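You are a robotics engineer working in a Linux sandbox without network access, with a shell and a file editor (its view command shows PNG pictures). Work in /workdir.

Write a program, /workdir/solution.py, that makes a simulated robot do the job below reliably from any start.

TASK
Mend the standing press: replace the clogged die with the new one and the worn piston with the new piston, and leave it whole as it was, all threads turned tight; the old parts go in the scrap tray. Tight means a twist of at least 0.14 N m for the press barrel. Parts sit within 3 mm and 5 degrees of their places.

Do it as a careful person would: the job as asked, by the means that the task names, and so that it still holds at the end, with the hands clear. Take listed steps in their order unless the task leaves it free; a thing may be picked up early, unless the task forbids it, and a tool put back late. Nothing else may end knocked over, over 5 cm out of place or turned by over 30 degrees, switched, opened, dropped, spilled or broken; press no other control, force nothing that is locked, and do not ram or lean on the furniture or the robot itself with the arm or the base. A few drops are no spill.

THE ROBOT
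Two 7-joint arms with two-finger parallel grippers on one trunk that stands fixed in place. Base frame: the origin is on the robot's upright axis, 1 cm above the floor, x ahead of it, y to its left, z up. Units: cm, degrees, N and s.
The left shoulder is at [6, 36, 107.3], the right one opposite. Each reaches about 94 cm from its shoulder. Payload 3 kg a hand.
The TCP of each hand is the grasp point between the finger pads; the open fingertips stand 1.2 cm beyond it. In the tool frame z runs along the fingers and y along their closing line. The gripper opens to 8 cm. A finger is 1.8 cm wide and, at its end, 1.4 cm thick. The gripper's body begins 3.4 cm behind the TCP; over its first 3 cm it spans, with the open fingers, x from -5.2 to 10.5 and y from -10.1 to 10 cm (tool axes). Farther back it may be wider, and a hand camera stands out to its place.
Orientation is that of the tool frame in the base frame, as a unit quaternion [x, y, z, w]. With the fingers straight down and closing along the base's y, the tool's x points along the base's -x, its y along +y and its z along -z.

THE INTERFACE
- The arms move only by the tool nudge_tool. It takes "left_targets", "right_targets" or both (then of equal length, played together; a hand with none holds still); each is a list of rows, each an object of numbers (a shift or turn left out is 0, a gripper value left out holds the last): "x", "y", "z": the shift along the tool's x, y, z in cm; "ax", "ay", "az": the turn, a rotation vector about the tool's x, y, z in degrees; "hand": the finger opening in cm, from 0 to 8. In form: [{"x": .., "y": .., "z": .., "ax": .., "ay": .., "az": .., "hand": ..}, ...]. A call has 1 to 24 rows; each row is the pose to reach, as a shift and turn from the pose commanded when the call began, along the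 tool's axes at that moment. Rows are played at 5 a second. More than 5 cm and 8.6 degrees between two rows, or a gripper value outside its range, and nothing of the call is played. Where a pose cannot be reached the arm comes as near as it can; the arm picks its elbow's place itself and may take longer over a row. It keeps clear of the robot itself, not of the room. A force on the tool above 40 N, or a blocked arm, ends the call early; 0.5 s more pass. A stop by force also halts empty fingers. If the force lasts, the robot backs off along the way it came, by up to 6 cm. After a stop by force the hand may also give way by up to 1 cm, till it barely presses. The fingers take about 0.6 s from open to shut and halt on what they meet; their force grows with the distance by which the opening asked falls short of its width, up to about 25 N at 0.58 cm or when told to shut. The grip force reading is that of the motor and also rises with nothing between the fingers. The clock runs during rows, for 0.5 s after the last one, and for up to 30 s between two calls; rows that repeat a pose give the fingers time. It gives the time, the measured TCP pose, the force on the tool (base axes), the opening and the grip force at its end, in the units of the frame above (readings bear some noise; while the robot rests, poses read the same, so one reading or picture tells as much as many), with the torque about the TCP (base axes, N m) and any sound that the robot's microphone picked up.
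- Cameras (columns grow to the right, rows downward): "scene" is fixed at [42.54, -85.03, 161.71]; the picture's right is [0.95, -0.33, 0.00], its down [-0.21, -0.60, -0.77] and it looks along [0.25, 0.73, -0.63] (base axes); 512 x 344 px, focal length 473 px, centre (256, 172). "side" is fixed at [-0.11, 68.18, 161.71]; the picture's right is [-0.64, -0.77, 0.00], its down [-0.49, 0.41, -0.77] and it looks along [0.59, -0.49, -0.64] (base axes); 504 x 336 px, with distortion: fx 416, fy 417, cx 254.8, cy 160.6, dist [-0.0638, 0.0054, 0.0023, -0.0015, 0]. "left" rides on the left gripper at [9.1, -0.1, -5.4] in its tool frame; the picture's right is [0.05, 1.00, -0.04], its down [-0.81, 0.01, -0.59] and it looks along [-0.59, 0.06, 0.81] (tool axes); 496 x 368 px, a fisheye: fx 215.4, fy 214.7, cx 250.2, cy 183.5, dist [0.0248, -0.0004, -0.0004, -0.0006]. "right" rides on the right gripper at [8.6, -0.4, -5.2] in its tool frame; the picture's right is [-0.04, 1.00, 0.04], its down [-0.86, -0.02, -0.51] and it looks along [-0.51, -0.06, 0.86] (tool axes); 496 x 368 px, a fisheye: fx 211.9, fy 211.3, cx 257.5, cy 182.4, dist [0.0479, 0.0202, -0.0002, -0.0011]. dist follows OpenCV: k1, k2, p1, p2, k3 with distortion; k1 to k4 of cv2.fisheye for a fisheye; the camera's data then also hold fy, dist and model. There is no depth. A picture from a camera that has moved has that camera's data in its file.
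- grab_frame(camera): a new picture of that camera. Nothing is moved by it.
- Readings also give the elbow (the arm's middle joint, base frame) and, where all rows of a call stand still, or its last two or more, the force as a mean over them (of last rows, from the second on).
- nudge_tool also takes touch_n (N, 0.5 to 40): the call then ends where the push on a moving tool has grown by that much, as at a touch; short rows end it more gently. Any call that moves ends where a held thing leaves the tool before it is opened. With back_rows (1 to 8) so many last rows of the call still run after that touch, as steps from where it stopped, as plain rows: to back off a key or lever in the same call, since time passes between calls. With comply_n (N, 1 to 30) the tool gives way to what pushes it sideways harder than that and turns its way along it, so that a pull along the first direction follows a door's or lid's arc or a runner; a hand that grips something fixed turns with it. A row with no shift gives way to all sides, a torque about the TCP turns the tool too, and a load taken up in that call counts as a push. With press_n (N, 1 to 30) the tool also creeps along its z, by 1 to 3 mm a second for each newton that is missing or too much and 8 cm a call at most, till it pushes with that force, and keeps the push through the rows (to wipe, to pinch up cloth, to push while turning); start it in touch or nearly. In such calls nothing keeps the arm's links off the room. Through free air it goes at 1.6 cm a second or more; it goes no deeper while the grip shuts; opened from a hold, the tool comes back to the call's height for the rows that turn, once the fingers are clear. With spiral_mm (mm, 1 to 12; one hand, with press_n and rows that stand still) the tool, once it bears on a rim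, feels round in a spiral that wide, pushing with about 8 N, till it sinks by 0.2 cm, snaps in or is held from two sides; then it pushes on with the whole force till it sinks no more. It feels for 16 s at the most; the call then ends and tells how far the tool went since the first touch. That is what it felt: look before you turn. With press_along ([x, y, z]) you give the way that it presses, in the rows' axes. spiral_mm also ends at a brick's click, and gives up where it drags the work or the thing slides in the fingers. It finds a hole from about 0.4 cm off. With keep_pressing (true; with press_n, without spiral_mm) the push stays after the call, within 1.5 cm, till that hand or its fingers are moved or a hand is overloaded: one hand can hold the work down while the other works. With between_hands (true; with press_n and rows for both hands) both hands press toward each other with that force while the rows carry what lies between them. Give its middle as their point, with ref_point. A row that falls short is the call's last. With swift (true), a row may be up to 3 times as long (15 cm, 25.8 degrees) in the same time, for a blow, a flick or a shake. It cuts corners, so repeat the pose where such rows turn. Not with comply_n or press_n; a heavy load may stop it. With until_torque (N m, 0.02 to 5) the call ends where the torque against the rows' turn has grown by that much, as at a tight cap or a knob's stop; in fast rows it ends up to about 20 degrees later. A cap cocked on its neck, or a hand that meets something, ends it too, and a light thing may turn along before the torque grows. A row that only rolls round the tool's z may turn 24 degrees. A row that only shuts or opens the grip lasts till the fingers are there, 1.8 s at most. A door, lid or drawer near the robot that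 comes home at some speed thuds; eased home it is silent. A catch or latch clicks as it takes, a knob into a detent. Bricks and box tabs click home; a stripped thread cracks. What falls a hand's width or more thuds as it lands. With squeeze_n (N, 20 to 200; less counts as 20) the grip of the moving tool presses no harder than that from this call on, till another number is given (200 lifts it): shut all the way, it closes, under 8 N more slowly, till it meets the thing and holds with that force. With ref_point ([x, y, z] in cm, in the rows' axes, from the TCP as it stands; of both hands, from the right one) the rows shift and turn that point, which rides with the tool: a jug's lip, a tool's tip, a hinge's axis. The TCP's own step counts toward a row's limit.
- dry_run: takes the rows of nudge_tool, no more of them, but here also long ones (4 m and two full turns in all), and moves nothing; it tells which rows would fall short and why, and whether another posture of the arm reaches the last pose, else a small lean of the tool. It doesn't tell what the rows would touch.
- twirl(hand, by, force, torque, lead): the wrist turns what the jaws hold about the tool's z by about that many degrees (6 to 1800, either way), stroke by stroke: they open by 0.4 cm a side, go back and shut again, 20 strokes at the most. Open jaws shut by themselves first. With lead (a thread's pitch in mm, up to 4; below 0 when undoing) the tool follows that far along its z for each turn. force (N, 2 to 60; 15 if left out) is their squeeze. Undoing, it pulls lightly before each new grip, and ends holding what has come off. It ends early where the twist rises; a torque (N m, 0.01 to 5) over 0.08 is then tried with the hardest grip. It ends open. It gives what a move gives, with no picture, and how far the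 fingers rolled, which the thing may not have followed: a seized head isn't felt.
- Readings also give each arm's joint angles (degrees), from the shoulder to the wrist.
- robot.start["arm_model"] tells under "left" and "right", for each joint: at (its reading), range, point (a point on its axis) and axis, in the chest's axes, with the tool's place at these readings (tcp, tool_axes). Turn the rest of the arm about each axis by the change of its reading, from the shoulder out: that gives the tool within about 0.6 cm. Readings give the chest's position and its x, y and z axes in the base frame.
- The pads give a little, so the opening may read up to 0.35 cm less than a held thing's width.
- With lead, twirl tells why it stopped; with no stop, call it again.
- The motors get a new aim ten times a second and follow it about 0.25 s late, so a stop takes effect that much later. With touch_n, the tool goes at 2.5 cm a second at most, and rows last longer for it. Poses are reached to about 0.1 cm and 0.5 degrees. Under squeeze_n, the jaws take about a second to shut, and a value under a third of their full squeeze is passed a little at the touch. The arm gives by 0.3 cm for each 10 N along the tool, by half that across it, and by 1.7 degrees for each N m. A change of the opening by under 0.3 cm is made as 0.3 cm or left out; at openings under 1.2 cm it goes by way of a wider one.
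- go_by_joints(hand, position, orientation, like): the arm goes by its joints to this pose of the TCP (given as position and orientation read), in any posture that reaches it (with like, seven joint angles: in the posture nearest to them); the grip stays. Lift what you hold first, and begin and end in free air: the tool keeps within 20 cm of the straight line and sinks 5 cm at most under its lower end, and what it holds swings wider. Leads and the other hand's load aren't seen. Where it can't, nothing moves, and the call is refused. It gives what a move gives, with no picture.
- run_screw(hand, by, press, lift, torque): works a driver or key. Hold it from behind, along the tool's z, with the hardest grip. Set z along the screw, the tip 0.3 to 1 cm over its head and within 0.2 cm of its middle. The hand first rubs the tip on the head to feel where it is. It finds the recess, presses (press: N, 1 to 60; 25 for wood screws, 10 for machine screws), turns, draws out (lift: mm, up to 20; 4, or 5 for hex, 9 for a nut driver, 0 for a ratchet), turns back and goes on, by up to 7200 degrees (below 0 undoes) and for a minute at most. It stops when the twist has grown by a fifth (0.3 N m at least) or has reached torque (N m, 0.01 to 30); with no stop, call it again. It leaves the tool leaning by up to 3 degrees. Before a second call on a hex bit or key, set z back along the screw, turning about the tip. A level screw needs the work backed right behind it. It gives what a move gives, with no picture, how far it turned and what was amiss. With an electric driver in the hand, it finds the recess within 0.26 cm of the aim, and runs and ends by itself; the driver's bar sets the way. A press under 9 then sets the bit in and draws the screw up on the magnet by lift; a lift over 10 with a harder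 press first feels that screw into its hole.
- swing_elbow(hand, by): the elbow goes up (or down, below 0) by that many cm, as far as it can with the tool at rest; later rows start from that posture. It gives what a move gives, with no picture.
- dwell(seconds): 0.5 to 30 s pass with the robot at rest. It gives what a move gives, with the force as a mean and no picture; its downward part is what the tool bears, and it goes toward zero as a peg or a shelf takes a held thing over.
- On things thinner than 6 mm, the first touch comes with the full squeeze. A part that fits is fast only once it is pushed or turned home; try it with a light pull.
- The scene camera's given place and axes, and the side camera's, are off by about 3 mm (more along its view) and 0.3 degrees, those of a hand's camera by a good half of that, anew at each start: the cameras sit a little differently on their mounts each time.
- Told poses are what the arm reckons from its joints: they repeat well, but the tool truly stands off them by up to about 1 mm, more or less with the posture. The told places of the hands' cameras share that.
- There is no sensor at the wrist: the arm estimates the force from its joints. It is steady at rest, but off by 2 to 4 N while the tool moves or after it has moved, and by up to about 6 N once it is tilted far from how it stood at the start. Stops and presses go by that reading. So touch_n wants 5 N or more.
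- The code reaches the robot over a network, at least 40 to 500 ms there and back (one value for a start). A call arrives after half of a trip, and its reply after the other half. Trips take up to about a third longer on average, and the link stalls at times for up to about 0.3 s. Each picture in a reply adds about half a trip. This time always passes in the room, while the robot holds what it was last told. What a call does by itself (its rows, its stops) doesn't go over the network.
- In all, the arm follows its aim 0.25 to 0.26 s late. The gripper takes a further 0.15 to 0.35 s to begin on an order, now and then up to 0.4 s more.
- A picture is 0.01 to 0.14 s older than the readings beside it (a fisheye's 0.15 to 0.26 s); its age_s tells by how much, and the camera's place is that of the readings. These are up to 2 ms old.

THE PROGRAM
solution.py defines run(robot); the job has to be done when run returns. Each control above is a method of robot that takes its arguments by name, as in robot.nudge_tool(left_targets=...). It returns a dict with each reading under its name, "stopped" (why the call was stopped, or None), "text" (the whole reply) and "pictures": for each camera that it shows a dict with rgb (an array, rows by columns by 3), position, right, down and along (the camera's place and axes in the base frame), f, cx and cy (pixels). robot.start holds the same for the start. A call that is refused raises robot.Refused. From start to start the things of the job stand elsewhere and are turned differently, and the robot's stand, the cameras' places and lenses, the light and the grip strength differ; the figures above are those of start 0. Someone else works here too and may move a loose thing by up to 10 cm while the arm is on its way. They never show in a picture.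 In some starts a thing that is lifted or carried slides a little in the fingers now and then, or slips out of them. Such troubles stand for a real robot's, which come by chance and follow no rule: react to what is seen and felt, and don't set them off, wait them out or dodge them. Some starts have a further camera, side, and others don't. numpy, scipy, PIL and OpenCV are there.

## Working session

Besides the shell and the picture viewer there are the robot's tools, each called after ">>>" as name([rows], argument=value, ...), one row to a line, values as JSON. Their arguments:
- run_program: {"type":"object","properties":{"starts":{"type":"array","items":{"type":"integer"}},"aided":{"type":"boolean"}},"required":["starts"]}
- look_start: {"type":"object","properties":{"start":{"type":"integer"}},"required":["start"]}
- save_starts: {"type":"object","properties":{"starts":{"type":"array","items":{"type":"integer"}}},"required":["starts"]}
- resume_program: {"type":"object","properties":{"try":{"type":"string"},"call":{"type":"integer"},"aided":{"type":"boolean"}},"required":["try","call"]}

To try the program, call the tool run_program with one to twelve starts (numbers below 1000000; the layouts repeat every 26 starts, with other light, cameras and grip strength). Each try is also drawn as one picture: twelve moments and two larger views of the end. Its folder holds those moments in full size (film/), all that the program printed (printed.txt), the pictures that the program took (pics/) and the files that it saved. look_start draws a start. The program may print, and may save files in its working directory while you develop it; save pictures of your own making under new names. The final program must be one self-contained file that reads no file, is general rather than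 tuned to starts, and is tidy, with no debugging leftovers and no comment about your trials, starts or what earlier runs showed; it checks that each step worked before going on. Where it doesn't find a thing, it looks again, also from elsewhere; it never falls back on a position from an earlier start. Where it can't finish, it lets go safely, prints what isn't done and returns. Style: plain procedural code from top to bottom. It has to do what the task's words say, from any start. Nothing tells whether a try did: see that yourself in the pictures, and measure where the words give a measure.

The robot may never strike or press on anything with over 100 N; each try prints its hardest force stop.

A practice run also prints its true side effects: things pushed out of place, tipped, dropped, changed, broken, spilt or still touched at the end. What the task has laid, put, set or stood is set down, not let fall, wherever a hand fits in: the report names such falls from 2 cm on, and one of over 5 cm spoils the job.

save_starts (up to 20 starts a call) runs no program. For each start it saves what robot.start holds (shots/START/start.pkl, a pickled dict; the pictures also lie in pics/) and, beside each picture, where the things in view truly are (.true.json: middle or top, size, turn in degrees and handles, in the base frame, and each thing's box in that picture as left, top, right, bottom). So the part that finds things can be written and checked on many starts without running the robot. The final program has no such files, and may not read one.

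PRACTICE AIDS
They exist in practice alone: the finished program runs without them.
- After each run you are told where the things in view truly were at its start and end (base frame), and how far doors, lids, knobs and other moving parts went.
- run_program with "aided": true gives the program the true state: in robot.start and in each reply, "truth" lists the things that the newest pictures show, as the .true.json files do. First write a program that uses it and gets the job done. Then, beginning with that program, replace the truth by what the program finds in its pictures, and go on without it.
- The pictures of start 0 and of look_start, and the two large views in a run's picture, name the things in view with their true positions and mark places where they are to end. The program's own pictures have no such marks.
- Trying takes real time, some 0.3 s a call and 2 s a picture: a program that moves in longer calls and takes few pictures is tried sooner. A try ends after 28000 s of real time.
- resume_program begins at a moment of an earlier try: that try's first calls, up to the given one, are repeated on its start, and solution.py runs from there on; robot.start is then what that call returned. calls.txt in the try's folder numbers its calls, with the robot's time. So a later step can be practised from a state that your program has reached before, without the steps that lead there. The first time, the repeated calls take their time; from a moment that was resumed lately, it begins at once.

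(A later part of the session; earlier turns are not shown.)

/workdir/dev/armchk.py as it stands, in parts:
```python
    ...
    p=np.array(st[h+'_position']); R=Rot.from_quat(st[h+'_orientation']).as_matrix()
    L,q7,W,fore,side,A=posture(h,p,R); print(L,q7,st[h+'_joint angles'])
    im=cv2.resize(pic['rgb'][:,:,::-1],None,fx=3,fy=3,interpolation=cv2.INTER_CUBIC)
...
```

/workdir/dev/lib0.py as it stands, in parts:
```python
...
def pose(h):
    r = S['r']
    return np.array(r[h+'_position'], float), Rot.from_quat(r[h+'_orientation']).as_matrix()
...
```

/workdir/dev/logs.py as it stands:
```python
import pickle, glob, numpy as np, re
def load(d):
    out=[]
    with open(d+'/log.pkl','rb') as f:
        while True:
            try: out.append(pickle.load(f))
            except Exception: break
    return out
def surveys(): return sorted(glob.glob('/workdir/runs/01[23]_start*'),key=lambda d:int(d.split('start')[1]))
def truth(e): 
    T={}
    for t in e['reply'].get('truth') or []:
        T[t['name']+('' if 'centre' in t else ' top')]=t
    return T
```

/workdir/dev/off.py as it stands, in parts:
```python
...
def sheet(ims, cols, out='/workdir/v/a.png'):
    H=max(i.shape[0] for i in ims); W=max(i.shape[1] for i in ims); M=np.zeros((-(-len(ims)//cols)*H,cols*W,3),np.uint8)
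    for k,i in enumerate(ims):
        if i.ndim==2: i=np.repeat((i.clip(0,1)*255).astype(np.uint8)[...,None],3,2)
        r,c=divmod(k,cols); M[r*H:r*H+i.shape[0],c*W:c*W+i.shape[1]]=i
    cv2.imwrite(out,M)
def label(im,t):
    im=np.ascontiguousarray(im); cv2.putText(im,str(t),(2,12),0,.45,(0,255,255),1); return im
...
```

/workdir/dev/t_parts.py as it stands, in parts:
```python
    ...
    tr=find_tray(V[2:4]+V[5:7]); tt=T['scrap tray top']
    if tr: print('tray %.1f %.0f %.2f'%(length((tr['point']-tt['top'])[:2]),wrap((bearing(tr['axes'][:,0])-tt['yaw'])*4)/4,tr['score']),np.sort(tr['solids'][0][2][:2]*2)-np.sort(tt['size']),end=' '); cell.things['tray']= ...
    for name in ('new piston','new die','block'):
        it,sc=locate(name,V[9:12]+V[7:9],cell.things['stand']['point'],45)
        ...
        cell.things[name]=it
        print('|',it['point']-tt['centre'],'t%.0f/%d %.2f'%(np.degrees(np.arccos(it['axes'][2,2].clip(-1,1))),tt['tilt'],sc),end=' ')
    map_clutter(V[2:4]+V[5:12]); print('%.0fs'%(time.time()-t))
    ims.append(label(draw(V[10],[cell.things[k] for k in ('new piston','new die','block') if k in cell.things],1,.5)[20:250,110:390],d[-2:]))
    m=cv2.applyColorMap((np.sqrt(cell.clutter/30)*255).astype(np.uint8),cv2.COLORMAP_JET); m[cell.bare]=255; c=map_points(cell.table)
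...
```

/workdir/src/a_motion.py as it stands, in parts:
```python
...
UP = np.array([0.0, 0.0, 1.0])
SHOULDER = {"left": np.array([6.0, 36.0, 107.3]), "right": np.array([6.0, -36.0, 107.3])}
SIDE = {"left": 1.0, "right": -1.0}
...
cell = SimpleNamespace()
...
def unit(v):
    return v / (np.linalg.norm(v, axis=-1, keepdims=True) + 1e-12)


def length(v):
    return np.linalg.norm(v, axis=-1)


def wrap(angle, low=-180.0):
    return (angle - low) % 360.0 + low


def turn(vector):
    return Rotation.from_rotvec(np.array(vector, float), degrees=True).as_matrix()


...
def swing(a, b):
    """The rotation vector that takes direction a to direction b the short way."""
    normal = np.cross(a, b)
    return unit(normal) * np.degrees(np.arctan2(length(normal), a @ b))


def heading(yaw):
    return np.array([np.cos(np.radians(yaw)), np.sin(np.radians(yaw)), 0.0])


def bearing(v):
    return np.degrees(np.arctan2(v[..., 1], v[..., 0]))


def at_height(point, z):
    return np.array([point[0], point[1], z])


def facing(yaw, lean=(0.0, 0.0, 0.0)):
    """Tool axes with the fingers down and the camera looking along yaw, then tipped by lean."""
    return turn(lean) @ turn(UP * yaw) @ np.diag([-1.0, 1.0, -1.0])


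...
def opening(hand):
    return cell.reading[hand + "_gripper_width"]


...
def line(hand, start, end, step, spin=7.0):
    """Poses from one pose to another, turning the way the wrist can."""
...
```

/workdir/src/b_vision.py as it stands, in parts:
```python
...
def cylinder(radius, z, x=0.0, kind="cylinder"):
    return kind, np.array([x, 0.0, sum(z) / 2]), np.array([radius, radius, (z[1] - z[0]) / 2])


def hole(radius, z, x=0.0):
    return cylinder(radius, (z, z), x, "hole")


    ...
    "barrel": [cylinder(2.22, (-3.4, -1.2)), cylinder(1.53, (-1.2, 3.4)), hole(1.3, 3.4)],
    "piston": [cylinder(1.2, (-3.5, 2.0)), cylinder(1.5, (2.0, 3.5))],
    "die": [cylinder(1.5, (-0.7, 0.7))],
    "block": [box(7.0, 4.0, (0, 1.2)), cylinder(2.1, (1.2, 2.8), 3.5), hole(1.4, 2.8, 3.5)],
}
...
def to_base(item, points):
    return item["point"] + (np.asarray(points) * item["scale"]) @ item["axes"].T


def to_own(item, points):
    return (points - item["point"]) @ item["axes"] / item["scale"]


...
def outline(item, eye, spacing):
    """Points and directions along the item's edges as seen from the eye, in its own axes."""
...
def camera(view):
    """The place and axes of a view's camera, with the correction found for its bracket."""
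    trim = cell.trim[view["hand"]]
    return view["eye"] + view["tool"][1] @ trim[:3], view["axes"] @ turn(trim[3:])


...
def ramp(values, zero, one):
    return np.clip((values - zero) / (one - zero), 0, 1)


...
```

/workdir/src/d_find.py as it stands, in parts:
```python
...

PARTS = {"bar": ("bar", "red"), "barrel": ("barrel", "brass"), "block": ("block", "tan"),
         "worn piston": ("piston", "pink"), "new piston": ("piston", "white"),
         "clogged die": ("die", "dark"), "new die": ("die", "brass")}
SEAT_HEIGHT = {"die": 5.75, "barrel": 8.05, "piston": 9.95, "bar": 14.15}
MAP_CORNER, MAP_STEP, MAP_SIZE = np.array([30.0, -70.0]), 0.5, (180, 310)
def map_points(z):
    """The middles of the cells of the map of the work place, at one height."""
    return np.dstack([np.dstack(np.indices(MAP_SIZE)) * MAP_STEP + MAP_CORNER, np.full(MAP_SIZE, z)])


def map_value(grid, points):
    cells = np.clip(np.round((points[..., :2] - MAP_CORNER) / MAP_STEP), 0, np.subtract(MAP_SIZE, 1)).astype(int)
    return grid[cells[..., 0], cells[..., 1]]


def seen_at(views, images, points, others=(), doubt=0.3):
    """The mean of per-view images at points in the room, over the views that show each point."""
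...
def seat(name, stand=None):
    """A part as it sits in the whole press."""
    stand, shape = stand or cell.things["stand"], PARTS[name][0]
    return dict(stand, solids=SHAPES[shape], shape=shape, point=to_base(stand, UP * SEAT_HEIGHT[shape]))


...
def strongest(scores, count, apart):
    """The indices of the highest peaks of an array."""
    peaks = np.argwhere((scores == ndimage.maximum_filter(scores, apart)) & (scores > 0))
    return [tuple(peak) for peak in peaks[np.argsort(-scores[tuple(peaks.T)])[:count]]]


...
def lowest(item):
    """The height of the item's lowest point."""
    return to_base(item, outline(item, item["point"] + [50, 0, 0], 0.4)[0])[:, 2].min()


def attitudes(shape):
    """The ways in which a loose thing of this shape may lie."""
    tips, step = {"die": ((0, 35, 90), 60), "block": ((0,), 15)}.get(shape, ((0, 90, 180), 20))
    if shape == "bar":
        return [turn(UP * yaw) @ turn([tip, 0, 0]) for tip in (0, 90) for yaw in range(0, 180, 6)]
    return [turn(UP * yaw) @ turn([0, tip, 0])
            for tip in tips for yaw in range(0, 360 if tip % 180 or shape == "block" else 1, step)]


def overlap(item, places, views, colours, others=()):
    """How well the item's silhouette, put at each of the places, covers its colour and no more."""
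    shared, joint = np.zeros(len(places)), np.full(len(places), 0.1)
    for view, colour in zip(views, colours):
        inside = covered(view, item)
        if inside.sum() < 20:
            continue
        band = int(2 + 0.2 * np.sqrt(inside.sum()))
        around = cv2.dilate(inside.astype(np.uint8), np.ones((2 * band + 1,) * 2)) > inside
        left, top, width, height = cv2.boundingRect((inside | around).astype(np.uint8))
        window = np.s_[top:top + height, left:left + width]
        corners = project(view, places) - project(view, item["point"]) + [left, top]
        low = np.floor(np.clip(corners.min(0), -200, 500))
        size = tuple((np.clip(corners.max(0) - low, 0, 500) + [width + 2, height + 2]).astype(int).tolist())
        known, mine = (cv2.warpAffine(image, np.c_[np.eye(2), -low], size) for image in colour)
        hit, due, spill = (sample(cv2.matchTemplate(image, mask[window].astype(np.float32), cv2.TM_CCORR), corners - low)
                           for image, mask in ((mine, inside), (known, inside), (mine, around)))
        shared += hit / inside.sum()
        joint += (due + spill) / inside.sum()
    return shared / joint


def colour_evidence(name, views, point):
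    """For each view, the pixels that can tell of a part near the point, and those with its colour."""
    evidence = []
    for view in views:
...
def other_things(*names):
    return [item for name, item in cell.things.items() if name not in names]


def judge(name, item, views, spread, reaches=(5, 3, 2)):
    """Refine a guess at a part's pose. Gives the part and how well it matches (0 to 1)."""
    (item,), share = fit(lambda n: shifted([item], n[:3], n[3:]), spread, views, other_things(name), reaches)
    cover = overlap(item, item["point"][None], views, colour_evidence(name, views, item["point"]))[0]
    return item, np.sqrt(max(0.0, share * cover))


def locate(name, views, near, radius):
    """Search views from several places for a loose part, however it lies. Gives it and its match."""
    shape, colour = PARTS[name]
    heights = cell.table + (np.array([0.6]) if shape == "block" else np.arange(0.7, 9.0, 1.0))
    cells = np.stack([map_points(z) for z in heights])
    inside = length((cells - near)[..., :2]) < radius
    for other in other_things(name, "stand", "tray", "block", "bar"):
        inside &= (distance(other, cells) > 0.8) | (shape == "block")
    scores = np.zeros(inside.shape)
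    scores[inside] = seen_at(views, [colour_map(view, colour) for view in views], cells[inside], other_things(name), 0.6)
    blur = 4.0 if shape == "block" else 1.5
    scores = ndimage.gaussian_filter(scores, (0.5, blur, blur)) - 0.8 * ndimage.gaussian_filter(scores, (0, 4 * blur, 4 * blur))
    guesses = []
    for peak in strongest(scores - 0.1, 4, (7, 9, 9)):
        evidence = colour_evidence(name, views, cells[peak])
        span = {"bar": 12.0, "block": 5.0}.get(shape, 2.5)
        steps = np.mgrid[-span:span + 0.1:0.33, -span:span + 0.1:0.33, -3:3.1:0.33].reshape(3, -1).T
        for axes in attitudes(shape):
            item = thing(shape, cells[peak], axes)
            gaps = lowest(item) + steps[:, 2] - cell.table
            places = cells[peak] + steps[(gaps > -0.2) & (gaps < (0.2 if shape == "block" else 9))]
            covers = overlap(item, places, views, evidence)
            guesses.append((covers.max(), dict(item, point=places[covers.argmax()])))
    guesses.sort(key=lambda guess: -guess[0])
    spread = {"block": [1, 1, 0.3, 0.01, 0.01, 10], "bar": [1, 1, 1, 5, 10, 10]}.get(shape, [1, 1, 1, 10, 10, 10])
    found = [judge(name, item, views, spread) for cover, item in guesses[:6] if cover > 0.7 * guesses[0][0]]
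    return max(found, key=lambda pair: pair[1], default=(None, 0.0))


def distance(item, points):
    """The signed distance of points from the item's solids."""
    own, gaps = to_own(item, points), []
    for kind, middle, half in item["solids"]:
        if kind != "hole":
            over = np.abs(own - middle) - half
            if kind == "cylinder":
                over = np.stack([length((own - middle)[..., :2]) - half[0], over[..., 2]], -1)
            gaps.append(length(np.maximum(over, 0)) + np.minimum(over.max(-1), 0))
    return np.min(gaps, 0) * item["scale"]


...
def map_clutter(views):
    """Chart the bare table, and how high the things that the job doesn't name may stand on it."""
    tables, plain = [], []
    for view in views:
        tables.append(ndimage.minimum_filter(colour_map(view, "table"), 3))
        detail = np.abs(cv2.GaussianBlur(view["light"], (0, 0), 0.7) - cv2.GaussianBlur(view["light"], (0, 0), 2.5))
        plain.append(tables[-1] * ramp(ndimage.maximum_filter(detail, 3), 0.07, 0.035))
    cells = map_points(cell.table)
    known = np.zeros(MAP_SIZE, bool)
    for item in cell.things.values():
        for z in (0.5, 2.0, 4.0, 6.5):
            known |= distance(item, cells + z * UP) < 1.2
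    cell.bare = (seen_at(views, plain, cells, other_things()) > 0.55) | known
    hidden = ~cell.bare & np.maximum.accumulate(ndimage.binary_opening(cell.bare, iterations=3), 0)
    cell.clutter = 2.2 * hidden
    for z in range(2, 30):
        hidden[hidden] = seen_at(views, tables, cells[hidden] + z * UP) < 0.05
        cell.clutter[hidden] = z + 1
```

View /workdir/v/a.png

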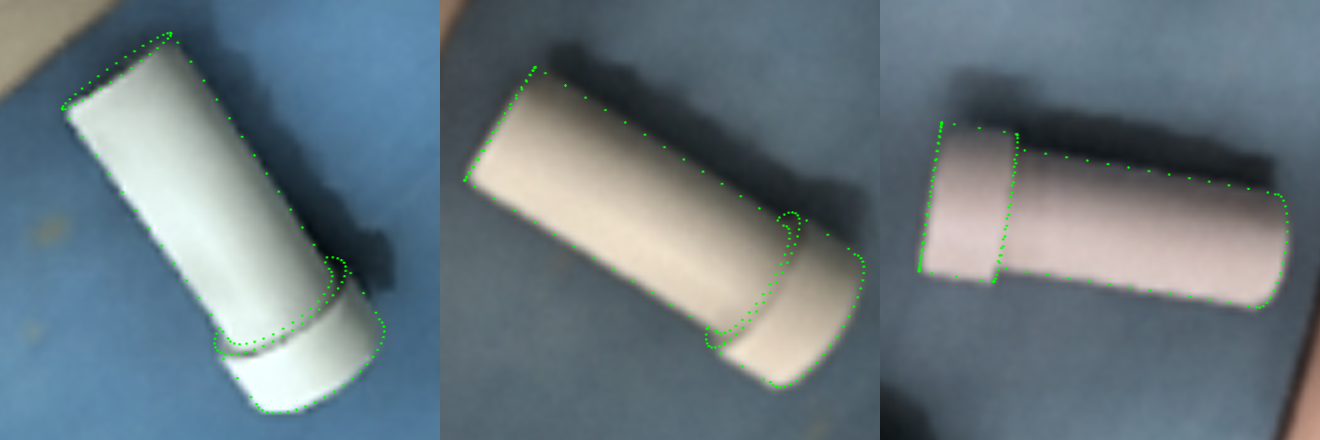

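```bash
cd /workdir && python - <<'E'
s=open('src/b_vision.py').read()
s=s.replace("[cylinder(1.2, (-3.5, 2.0)), cylinder(1.5, (2.0, 3.5))]","[cylinder(1.19, (-3.5, 2.15)), cylinder(1.5, (2.15, 3.5))]").replace("cylinder(2.1, (1.2, 2.8), 3.5), hole(1.4, 2.8, 3.5)","cylinder(1.88, (1.2, 2.8), 3.5), hole(1.27, 2.8, 3.5)")
open('src/b_vision.py','w').write(s)
s=open('src/d_find.py').read()
s=s.replace('"block": ("block", "tan"),\n','"block": ("block", "tan"),\n         "stand": ("stand", "wood"),\n')
a=s.index("def attitudes(shape):"); b=s.index("def overlap(")
s=s[:a]+'''def attitudes(shape):
    """The ways in which a loose thing of this shape may lie."""
    if shape in ("bar", "stand", "block"):
        return [turn(UP * yaw) for yaw in (range(0, 360, 15) if shape == "block" else range(0, 180, 6))]
    tips, step = ((0, 35, 90), 60) if shape == "die" else ((0, 90, 180), 20)
    return [turn(UP * yaw) @ turn([0, tip, 0]) for tip in tips for yaw in range(0, 360 if tip % 180 else 1, step)]


def tilt(item):
    return length(swing(UP, item["axes"][:, 2]))


def rest(name, item, match, views):
    """Prefer a pose in which the part stands flat on something, if the pictures bear it out."""
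    axis = item["axes"][:, 2] * (-1 if item["shape"] == "die" and tilt(item) > 90 else 1)
    if item["shape"] == "bar":
        level = turn(UP * bearing(item["axes"][:, 0]))
    else:
        item = dict(item, axes=turn(UP * bearing(axis)) @ turn([0, length(swing(UP, axis)), 0]))
        level = turn([0, 0 if axis[2] > 0 else 180, 0])
    choices = [(item, match - 0.05)]
    if abs(axis[2]) > 0.7:
        flat = dict(item, axes=level)
        floors = [cell.table] + [to_base(other, solid[1] + solid[2] * UP)[2] for other in other_things(name)
                                 for solid in other["solids"] if distance(dict(other, solids=[solid]),
                                                                          at_height(item["point"], lowest(flat))[None]) < 1.5]
        for floor in floors:
            if abs(floor - lowest(flat)) < 1.5:
                guess = dict(flat, point=flat["point"] + UP * (floor - lowest(flat)))
                choices.append(judge(name, guess, views, [0.5, 0.5, 1e-4, 1e-4, 1e-4, 3]))
    return max(choices, key=lambda pair: pair[1])


'''+s[b:]
s=s.replace('''    heights = cell.table + (np.array([0.6]) if shape == "block" else np.arange(0.7, 9.0, 1.0))
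    cells = np.stack([map_points(z) for z in heights])
    inside = length((cells - near)[..., :2]) < radius
    for other in other_things(name, "stand", "tray", "block", "bar"):
        inside &= (distance(other, cells) > 0.8) | (shape == "block")
''','''    grounded = shape in ("block", "stand")
    heights = {"block": [0.6], "stand": [4.0]}.get(shape, np.arange(0.7, 9.0))
    cells = np.stack([map_points(cell.table + z) for z in heights])
    inside = (length((cells - near)[..., :2]) < radius) & cell.in_reach
    for other in other_things(name, "stand", "tray", "block", "bar"):
        inside[inside] = (distance(other, cells[inside]) > 0.8) | grounded
''')
s=s.replace('blur = 4.0 if shape == "block" else 1.5','blur = 4.0 if grounded else 1.5').replace('{"bar": 12.0, "block": 5.0}','{"bar": 12.0, "stand": 12.0, "block": 5.0}')
s=s.replace('''            gaps = lowest(item) + steps[:, 2] - cell.table
            places = cells[peak] + steps[(gaps > -0.2) & (gaps < (0.2 if shape == "block" else 9))]
''','''            if grounded or lowest(item) < cell.table:
                item["point"][2] += cell.table - lowest(item)
            gaps = lowest(item) + steps[:, 2] - cell.table
            places = item["point"] + steps[(gaps > -0.2) & (gaps < (0.2 if grounded else 9))]
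''')
s=s.replace('''    spread = {"block": [1, 1, 0.3, 0.01, 0.01, 10], "bar": [1, 1, 1, 5, 10, 10]}.get(shape, [1, 1, 1, 10, 10, 10])
''','''    spread = [1, 1, 1e-4, 1e-4, 1e-4, 10] if grounded else [1, 1, 1, 10, 10, 10]
''')
s=s.replace('''    return max(found, key=lambda pair: pair[1], default=(None, 0.0))
''','''    if not grounded:
        found = [rest(name, item, match, views) for item, match in found]
    return max(found, key=lambda pair: pair[1], default=(None, 0.0))
''')
s=s.replace("own, gaps = to_own(item, points), []","own, gaps = to_own(item, points), [np.full(points.shape[:-1], 99.0)]")
a=s.index("    hidden = ~cell.bare")
s=s[:a]+'''    patches, _ = ndimage.label(ndimage.binary_opening(cell.bare, iterations=2))
    main = np.argwhere(patches == map_value(patches, cell.things["stand"]["point"]))[:, ::-1]
    top = cv2.fillConvexPoly(np.zeros(MAP_SIZE, np.uint8), cv2.convexHull(main.astype(np.int32)), 1) > 0
    cell.bare &= top
    cell.top = np.maximum.accumulate(top, 0)
    hidden = cell.top & ~cell.bare
    cell.clutter = 2.2 * hidden
    for z in range(2, 30):
        hidden[hidden] = seen_at(views, tables, cells[hidden] + z * UP) < 0.05
        cell.clutter[hidden] = z + 1
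    reach = np.min([length((cells - shoulder)[..., :2]) for shoulder in SHOULDER.values()], 0)
    cell.in_reach = cell.top & (reach < 93) & (ndimage.minimum_filter(cell.clutter, 5) < 14)
'''
open('src/d_find.py','w').write(s)
s=open('dev/t_parts.py').read()
s=s.replace("    for name in ('new piston','new die','block'):","    map_clutter(V[2:4]+V[5:12])\n    for name in ('block','new piston','new die'):").replace("if tr: print('tray %.1f %.0f %.2f'%(length((tr['point']-tt['top'])[:2]),wrap((bearing(tr['axes'][:,0])-tt['yaw'])*4)/4,tr['score']),np.sort(tr['solids'][0][2][:2]*2)-np.sort(tt['size']),end=' ');","if tr:")
s=s.replace("print('|',it['point']-tt['centre']","print('|',(it['point']-tt['centre'])[:2 if name=='block' else 3]")
s=s.replace("    ims.append(label(","    pickle.dump(cell.__dict__,open('/workdir/dev/cell%s.pkl'%d[-2:],'wb'))\n    ims.append(label(")
open('dev/t_parts.py','w').write(s)
E
python dev/t_parts.py
```

```text
26 | [0.06 0.07] t0/0 0.84 | [ 0.02  0.02 -0.  ] t0/0 0.82 | [-0.02 -0.08 -0.09] t0/0 0.81 9s
27 | [ 0.03 -0.1 ] t0/0 0.61 | [ 0.   -0.07 -0.05] t0/0 0.80 | [-0.05 -0.07 -0.09] t0/0 0.79 10s
28 | [0.15 0.03] t0/0 0.81 | [ 0.07  0.11 -0.03] t86/87 0.77 | [ 0.08  0.02 -0.04] t0/0 0.74 9s
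29 | [ 0.   -0.02] t0/0 0.79 | [ 0.05 -0.02 -0.06] t0/0 0.77 | [-0.02 -0.06 -0.07] t0/0 0.76 10s
30 | [ 0.02 -0.07] t0/0 0.84 | [-0.13 -0.    0.08] t86/87 0.71 | [-0.07 -0.09 -0.01] t0/0 0.77 9s
31 | [-0.01 -0.06] t0/0 0.79 | [-0.09 -0.09  0.04] t0/0 0.78 | [-0.08  0.04 -0.01] t0/0 0.67 10s
32 | [ 0.1  -0.03] t0/0 0.79 | [ 0.09 -0.03 -0.06] t0/0 0.74 | [-0.02 -0.1  -0.02] t0/0 0.78 11s
33 | [ 0.03 -0.03] t0/0 0.83 | [0.03 0.02 0.06] t0/0 0.83 | [-0.04 -0.04  0.07] t0/0 0.76 10s
34 | [-0.05  0.09] t0/0 0.73 | [-0.03  0.07 -0.03] t0/0 0.80 | [-0.11  0.08 -0.06] t0/0 0.81 9s
35 | [ 0.01 -0.  ] t0/0 0.59 | [-0.02 -0.09 -0.06] t0/0 0.76 | [-0.03 -0.15 -0.05] t0/0 0.78 11s
36 | [-0.03 -0.05] t0/0 0.79 | [-0.02  0.01  0.  ] t88/87 0.76 | [ 0.04 -0.08 -0.05] t0/0 0.82 11s
37 | [-0.05  0.02] t0/0 0.58 | [ 0.02  0.1  -0.07] t0/0 0.78 | [-0.06  0.03 -0.02] t0/0 0.78 11s
38 | [-0.01  0.02] t0/0 0.81 | [-0.05 -0.04 -0.1 ] t0/0 0.77 | [-0.02 -0.1  -0.07] t0/0 0.79 11s
39 | [ 0.11 -0.11] t0/0 0.80 | [ 0.13 -0.06 -0.  ] t0/0 0.68 | [ 0.08 -0.16 -0.07] t0/0 0.76 10s
41 | [0.07 0.02] t0/0 0.82 | [ 0.09 -0.08  0.05] t0/0 0.75 | [ 0.04 -0.06  0.04] t0/0 0.71 11s
42 | [ 0.01 -0.16] t0/0 0.73 | [-0.02 -0.15 -0.03] t0/0 0.76 | [ 0.11 -0.21  0.03] t0/0 0.80 11s
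43 | [ 0.02 -0.12] t0/0 0.79 | [-0.04 -0.09  0.02] t87/87 0.76 | [ 0.03 -0.02 -0.02] t0/0 0.63 12s
44 | [0.08 0.12] t0/0 0.83 | [ 0.03  0.1  -0.03] t0/0 0.73 | [ 0.04  0.11 -0.04] t0/0 0.75 10s
45 | [-0.07 -0.  ] t0/0 0.69 | [-0.05 -0.01 -0.05] t0/0 0.71 | [ 0.01 -0.1  -0.02] t0/0 0.75 11s
46 | [-0.02 -0.04] t0/0 0.81 | [-0.05 -0.03  0.06] t87/87 0.80 | [ 0.    0.03 -0.67] t0/31 0.70 11s
47 | [-0.09 -0.  ] t0/0 0.80 | [-0.    0.09 -0.04] t0/0 0.79 | [ 0.03 -0.06 -0.05] t0/0 0.80 12s
48 | [-0.01  0.  ] t0/0 0.83 | [ 0.09 -0.06  0.05] t87/87 0.75 | [-0.08 -0.07 -0.01] t0/0 0.66 10s
49 | [0.09 0.13] t0/0 0.76 | [ 0.1   0.06 -0.05] t0/0 0.75 | [0.13 0.04 0.02] t0/0 0.79 11s
51 | [-0.   -0.01] t0/0 0.81 | [ 0.03 -0.04 -0.05] t0/0 0.80 | [-0.   -0.01 -0.1 ] t0/0 0.79 10s
```

```bash
cd /workdir && cat > src/e_plan.py <<'E'


# ---------------------------------------------------------------- choosing poses and ways

def hand_balls(width):
    """Balls (x, y, z, radius) in tool axes that cover the fingers, the body and the camera."""
    fingers = [(x, side * (width / 2 + y), z, radius) for side in (-1, 1) for x, y, z, radius in
               ((-0.35, 0.7, 0.5, 0.72), (0.35, 0.7, 0.5, 0.72), (0, 1.15, -0.7, 1.15), (0, 1.9, -2.4, 1.5))]
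    body = [(0, y, -5.6, 2.3) for y in range(-8, 9, 2)] + [(0, y, -8.5, 3.1) for y in (-7, -3.5, 0, 3.5, 7)]
    extras = [(-3, -0.8, -6, 2.3), (-3, 0.8, -6, 2.3), (9.2, 0, -5.6, 2.3), (10.3, 0, -7.3, 2.4), (6, 0, -9.5, 2),
              (0, 0, -13.7, 4.5), (0, 0, -19.7, 5), (0, 0, -24.2, 5)]
    return np.array(fingers), np.array(body + extras)


def arm_posture(hand, points, axes):
    """For tool poses: how far the wrist is from the shoulder, its roll, and balls over the forearm."""
    along, shoulder = axes[:, :, 2], SHOULDER[hand]
    flange, elbow = points - 20.7 * along, shoulder + 30 * UP
    for _ in range(3):
        outward = unit(np.cross(along, np.cross(flange - elbow, along)))
        wrist = flange - 8.8 * outward
        stretch, way = length(wrist - shoulder), unit(wrist - shoulder)
        bend = np.arccos(np.clip((39.28 ** 2 + stretch ** 2 - 32.66 ** 2) / (78.56 * stretch), -1, 1))[:, None] + 0.212
        forearm = way * np.cos(bend) - unit(UP - way[:, 2:] * way) * np.sin(bend)
        elbow = wrist - 38.4 * forearm
    inner = np.cross(along, outward) * SIDE[hand]
    roll = np.degrees(np.arctan2((axes[:, :, 0] * inner).sum(1), -(axes[:, :, 0] * outward).sum(1)))
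    back, aside, radii = np.array([(0, 0, 5), (0, 4, 5), (0, 8.2, 5), (22.5, 0, 6), (18, 5, 5),
                                   (5, 9.5, 3), (8, 9, 3), (11, 8.5, 3), (14, 8, 3)]).T
    middles = wrist[:, None] - back[:, None] * forearm[:, None] + aside[:, None] * inner[:, None]
    return stretch, wrap(roll, -225.0), middles, radii


def pose_costs(hand, points, axes, width, obstacles, load=None):
    """How unwelcome each tool pose is; infinite where it is out of reach or touches something."""
    stretch, roll, arm, arm_radii = arm_posture(hand, points, axes)
    costs = np.where((stretch < 71.2) & (roll > -200) & (roll < 110), ramp(stretch, 68.5, 71.2), np.inf)
    able = np.isfinite(costs)
    fingers, body = hand_balls(width)
    balls = np.vstack([fingers, body] + ([] if load is None else [load]))
    middles = np.concatenate([points[able, None] + balls[:, :3] @ axes[able].transpose(0, 2, 1), arm[able]], 1)
    radii = np.r_[balls[:, 3], arm_radii]
    least = np.repeat([0.05, 0.4, 1.0], [len(fingers), len(balls) - len(fingers), len(arm_radii)])
    gaps = middles[..., 2] - radii - cell.table
    clutter = np.clip(map_value(ndimage.maximum_filter(cell.clutter, 5), middles) - gaps, 0, 4).max(1, initial=0)
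    for item in obstacles:
        near = length(middles - item["point"]) - radii < (23 if item["shape"] in ("stand", "bar", "tray") else 11)
        gaps[near] = np.minimum(gaps[near], distance(item, middles[near]) - np.broadcast_to(radii, near.shape)[near])
    tight = ramp(gaps, 2 * least + 0.9, least) ** 2
    costs[able] += np.where((gaps > least).all(1), 0.8 * clutter + 0.5 * tight[:, :len(fingers)].sum(1)
                            + 3 * tight[:, len(fingers):].max(1), np.inf)
    return costs


def thickness(shape):
    """The width of a part where it is gripped."""
    return (3.06 if shape == "barrel" else 3.0) * cell.scale


def grasp_for(shape, pitch):
    """The place and axes, in the tool, of a part gripped with its axis pitched against the fingers."""
    size = cell.scale
    pinch, depth = {"die": (UP * (0.55 - 0.3 * size), 0.85), "piston": (UP * 2.8 * size, 0.45),
                    "barrel": (UP * (3.4 * size - 0.5), 0.7),
                    "bar": (np.array([8.0 - ROD_X * size, 0.0, 0.0]), 0.75)}[shape]
    axes = turn([0, pitch, 0]) @ facing(0)
    return UP * depth - axes @ pinch, axes


def tool_pose(item, grasp, spin=0.0):
    """The tool pose at which a part in this grasp lies as the item does, spun about its axis."""
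    axes = item["axes"] @ turn(np.multiply.outer(spin, UP)) @ grasp[1].T
    return item["point"] - axes @ grasp[0], axes


def best_hold(hand, name, places, grasp):
    """The cheapest way to come down on one of the places (cost, item) with this grasp, or None."""
    spins = np.arange(0.0, 360.0, 180 if name == "bar" else 10 if len(places) == 1 else 15)
    poses = [tool_pose(item, grasp, spins) for _, item in places]
    points, axes = np.vstack([pose[0] for pose in poses]), np.vstack([pose[1] for pose in poses])
    lean = np.degrees(np.arccos(np.clip(-axes[:, 2, 2], -1, 1)))
    base = np.repeat([cost for cost, _ in places], len(spins)) + lean / 25 + 6 * np.abs(axes[:, 2, 1])
    base += np.abs(arm_posture(hand, points, axes)[1] + 20) / 400
    for point, failed_axes in cell.failed:
        base += 4 * (length(points - point) < 1.5) * (np.abs(axes[:, :, 1] @ failed_axes[:, 1]) > 0.85)
    best = None
    for spare in (2.2, 1.2):
        width = thickness(PARTS[name][0]) + spare
        costs = np.where(lean < 62, base + (2.2 - spare), np.inf)
        for rise in (0.0, 2.0, 4.5, 8.0):
            able = np.isfinite(costs)
            costs[able] += (0.3 if rise else 1) * pose_costs(hand, points[able] + rise * UP, axes[able], width, other_things(name))
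        k = costs.argmin()
        if costs[k] < (best["cost"] if best else np.inf):
            best = dict(cost=costs[k], hand=hand, point=points[k], axes=axes[k], width=width, item=places[k // len(spins)][1])
    return best


def best_transfer(name, places, hands=("left", "right")):
    """The cheapest grasp of a part with which the same hand can set it on one of the places."""
    item = cell.things[name]
    pitches = [0.0] if name == "bar" else np.arange(-180.0, 180.0, 10.0)
    pitches = [pitch for pitch in pitches if places and abs(abs(pitch) - tilt(item)) < 55
               and abs(abs(pitch) - tilt(places[0][1])) < 62]
    picks = [(best_hold(hand, name, [(0.3 * (hand != "left"), item)], grasp_for(item["shape"], pitch)), pitch)
             for hand in hands for pitch in pitches]
    best = None
    for pick, pitch in sorted([pair for pair in picks if pair[0]], key=lambda pair: pair[0]["cost"]):
        put = best_hold(pick["hand"], name, places, grasp_for(item["shape"], pitch))
        if put and (best is None or pick["cost"] + put["cost"] < best["total"]):
            best = dict(pick, total=pick["cost"] + put["cost"], put=put)
    return best


def table_places(name, lying=False, user="left"):
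    """Bare spots of the table where a part can wait for a hand, as (cost, item)."""
    item, cells = cell.things[name], map_points(cell.table)
    room = ndimage.distance_transform_edt(cell.bare) * MAP_STEP
    for other_name, other in cell.things.items():
        if other_name != name:
            gap = distance(other, cells + UP * (3.5 if other_name == "stand" else 1.0))
            room = np.minimum(room, gap - (0 if other_name in ("stand", "tray", "block", "bar") else 1.5))
    edge = ndimage.distance_transform_edt(cell.top) * MAP_STEP
    base = 2 * ramp(edge, 10, 3) + length(cells - cell.things["stand"]["point"]) / 25 \
        + np.maximum(length((cells - SHOULDER[user])[..., :2]) - 72, 0) ** 2 / 8
    if name == "bar":
        ways, half = [turn(UP * (bearing(cell.things["stand"]["axes"][:, 0]) + yaw)) for yaw in range(-90, 91, 10)], 12.5
    elif lying:
        ways, half = [turn(UP * yaw) @ turn([0, 88, 0]) for yaw in range(90, 271, 30)], 3.0
    else:
        ways, half = [np.eye(3)], 0.0
    places = []
    for axes in ways:
        way = axes[:, 2 if lying else 0]
        least = np.min([map_value(room, cells + t * way) for t in np.linspace(-half, half, 13) * cell.scale], 0)
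        costs = np.where(least > (3.0 if name == "barrel" else 2.4), base + 3 * ramp(least, 6.0, 2.4) ** 2, 99.0)
        for peak in strongest(20 - costs, 8, 5) + [peak for peak in strongest(20 - costs, 4000, 1)
                                                  if peak[0] % 5 == 0 and peak[1] % 5 == 0][:60 // len(ways) + 4]:
            place = dict(item, point=cells[peak], axes=axes)
            places.append((costs[peak], dict(place, point=cells[peak] + UP * (cell.table - lowest(place)))))
    return places


def tray_places(name, lying=False):
    """Free spots on the scrap tray's floor, as (cost, item)."""
    tray, places = cell.things["tray"], []
    half = tray["solids"][0][2][:2] - (4.5 if lying else 3.0)
    others = other_things(name, "tray", "stand")
    for axes in [turn(UP * yaw) @ turn([0, 88, 0]) for yaw in range(0, 360, 45)] if lying else [np.eye(3)]:
        for spot in np.mgrid[-1:1.1:0.5, -1:1.1:0.5].reshape(2, -1).T:
            place = dict(cell.things[name], point=to_base(tray, np.r_[spot * half, 0]), axes=axes)
            place["point"][2] += cell.table + 0.5 - lowest(place)
            rim = to_base(place, outline(place, place["point"] + [50, 0, 0], 0.8)[0])
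            gap = min(distance(other, rim).min() for other in others)
            if gap > 0.6:
                places.append((0.4 * np.abs(spot).max() + 2 * ramp(gap, 2.5, 0.6), place))
    return places


def outlooks(hand, target, count, height):
    """Upright tool poses, at least height over the table, that show a point from different sides."""
    yaws, backs, heights = np.mgrid[0:360:15, -4:17:4, height:30:3].reshape(3, -1).astype(float)
    ways = np.array([heading(yaw) for yaw in yaws])
    points = at_height(target, cell.table) - backs[:, None] * ways + heights[:, None] * UP
    axes = turn(yaws[:, None] * UP) @ facing(0)
    sights = unit(points - 9 * ways + 5 * UP - target)
    costs = (heights - height) / 6 + np.abs(backs) / 6 + 3 * ramp(sights[:, 2], 0.7, 0.4)
    costs += np.abs(arm_posture(hand, points, axes)[1] - cell.reading[hand + "_joint angles"][6]) / 300
    for rise in (-1.5, 3.0):
        costs += pose_costs(hand, points + rise * UP, axes, opening(hand), other_things(carried(hand)), load_balls(hand))
    poses = []
    while len(poses) < count and np.isfinite(costs).any():
        k = costs.argmin()
        poses.append((points[k], axes[k]))
        costs += 5 * ramp(length(sights - sights[k]), 0.6, 0.0)
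    return poses


def carried(hand):
    return cell.held["name"] if cell.held and cell.held["hand"] == hand else None


def in_hand(grasp, pose):
    """The held part as it lies in the room with the tool at this pose."""
    return dict(cell.things[cell.held["name"]], point=pose[0] + pose[1] @ grasp[0], axes=pose[1] @ grasp[1])


def load_balls(hand):
    if not carried(hand):
        return None
    item = in_hand(cell.held["grasp"], (np.zeros(3), np.eye(3)))
    points = to_base(item, outline(item, np.array([50.0, 0, 0]), 1.5)[0])
    return np.c_[points, np.full(len(points), 0.5)]


def cruise_height(hand, start, end, width):
    """The lowest height at which the hand and its load pass clear from one pose to the other."""
    poses = [start] + line(hand, start, end, 1.5)
    points, axes = np.array([pose[0] for pose in poses]), np.array([pose[1] for pose in poses])
    top = cell.table + ROD_TOP * cell.scale + 11
    for z in np.arange(max(start[0][2], end[0][2]), top, 1.5):
        points[:, 2] = z
        costs = pose_costs(hand, points, axes, width, other_things(carried(hand)), load_balls(hand))
        if np.isfinite(costs).all() and costs.max() < max(costs[0], costs[-1]) + 0.3:
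            return z
    return max(top, start[0][2], end[0][2])
E
cat > dev/t_plan.py <<'E'
exec(open('dev/off.py').read())
import time
def desc(p):
    if p is None: return 'NONE'
    l=lambda q:length(swing(-UP,q['axes'][:,2]))
    s='%s%.0f'%(p['hand'][0].upper(),l(p))
    if 'put' in p: s+='>%.0f'%l(p['put'])
    return s+'(%.1f)'%p.get('total',p['cost'])
maps=[]
for f in sorted(glob.glob('dev/cell*.pkl')):
    if len(sys.argv)>1 and f[-6:-4] not in sys.argv[1:]: continue
    cell.__dict__.update(pickle.load(open(f,'rb'))); cell.failed=[]; cell.held=None; print(f[-6:-4],end=' '); t=time.time()
    m=cv2.applyColorMap((np.sqrt(cell.clutter/30)*255).astype(np.uint8),cv2.COLORMAP_JET); m[cell.bare]=255; c=map_points(cell.table)
    def paint(it,col):
        for z in (.3,1,1.8,4): m[distance(it,c+z*UP)<0]=col
    for it in cell.things.values(): paint(it,(0,0,0))
    def tr(name,places,col):
        p=best_transfer(name,places); print(name[:6],desc(p),end=' ')
        if p: cell.things[name]=p['put']['item']; paint(cell.things[name],col)
        return p
    def inst(name):
        it=cell.things[name]; p=best_hold('left',name,[(0,it)],grasp_for(it['shape'],0)) if tilt(it)<1 else None
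        if not p:
            if not tr(name,table_places(name),(0,160,0)): tr(name,table_places(name,True),(0,255,0)); tr(name,table_places(name),(0,160,0))
            p=best_hold('left',name,[(0,cell.things[name])],grasp_for(it['shape'],0))
        print('|',desc(p),desc(best_hold('left',name,[(0,seat(name))],grasp_for(it['shape'],0))),end=' '); cell.things[name]=seat(name)
    tr('bar',table_places('bar'),(0,0,255)); tr('worn piston',tray_places('worn piston'),(255,0,255)); tr('barrel',table_places('barrel'),(0,180,220)); tr('clogged die',tray_places('clogged die'),(128,128,128))
    for n in ('new die','barrel','new piston','bar'): inst(n)
    print('%.0fs'%(time.time()-t)); maps.append(label(cv2.resize(m[20:140,50:260][::-1,::-1],None,fx=1.3,fy=1.3,interpolation=0),f[-6:-4]))
sheet(maps,6)
E
python dev/t_plan.py
```

```text
26 bar L0>0(7.7) worn p L10>10(1.0) barrel L10>10(2.0) Traceback (most recent call last):
  File "/workdir/dev/t_plan.py", line 27, in <module>
    tr('bar',table_places('bar'),(0,0,255)); tr('worn piston',tray_places('worn piston'),(255,0,255)); tr('barrel',table_places('barrel'),(0,180,220)); tr('clogged die',tray_places('clogged die'),(128,128,128))
                                                                                                                                                                         ~~~~~~~~~~~^^^^^^^^^^^^^^^
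  File "/workdir/src/e_plan.py", line 151, in tray_places
    place = dict(cell.things[name], point=to_base(tray, np.r_[spot * half, 0]), axes=axes)
                 ~~~~~~~~~~~^^^^^^
KeyError: 'clogged die'
```

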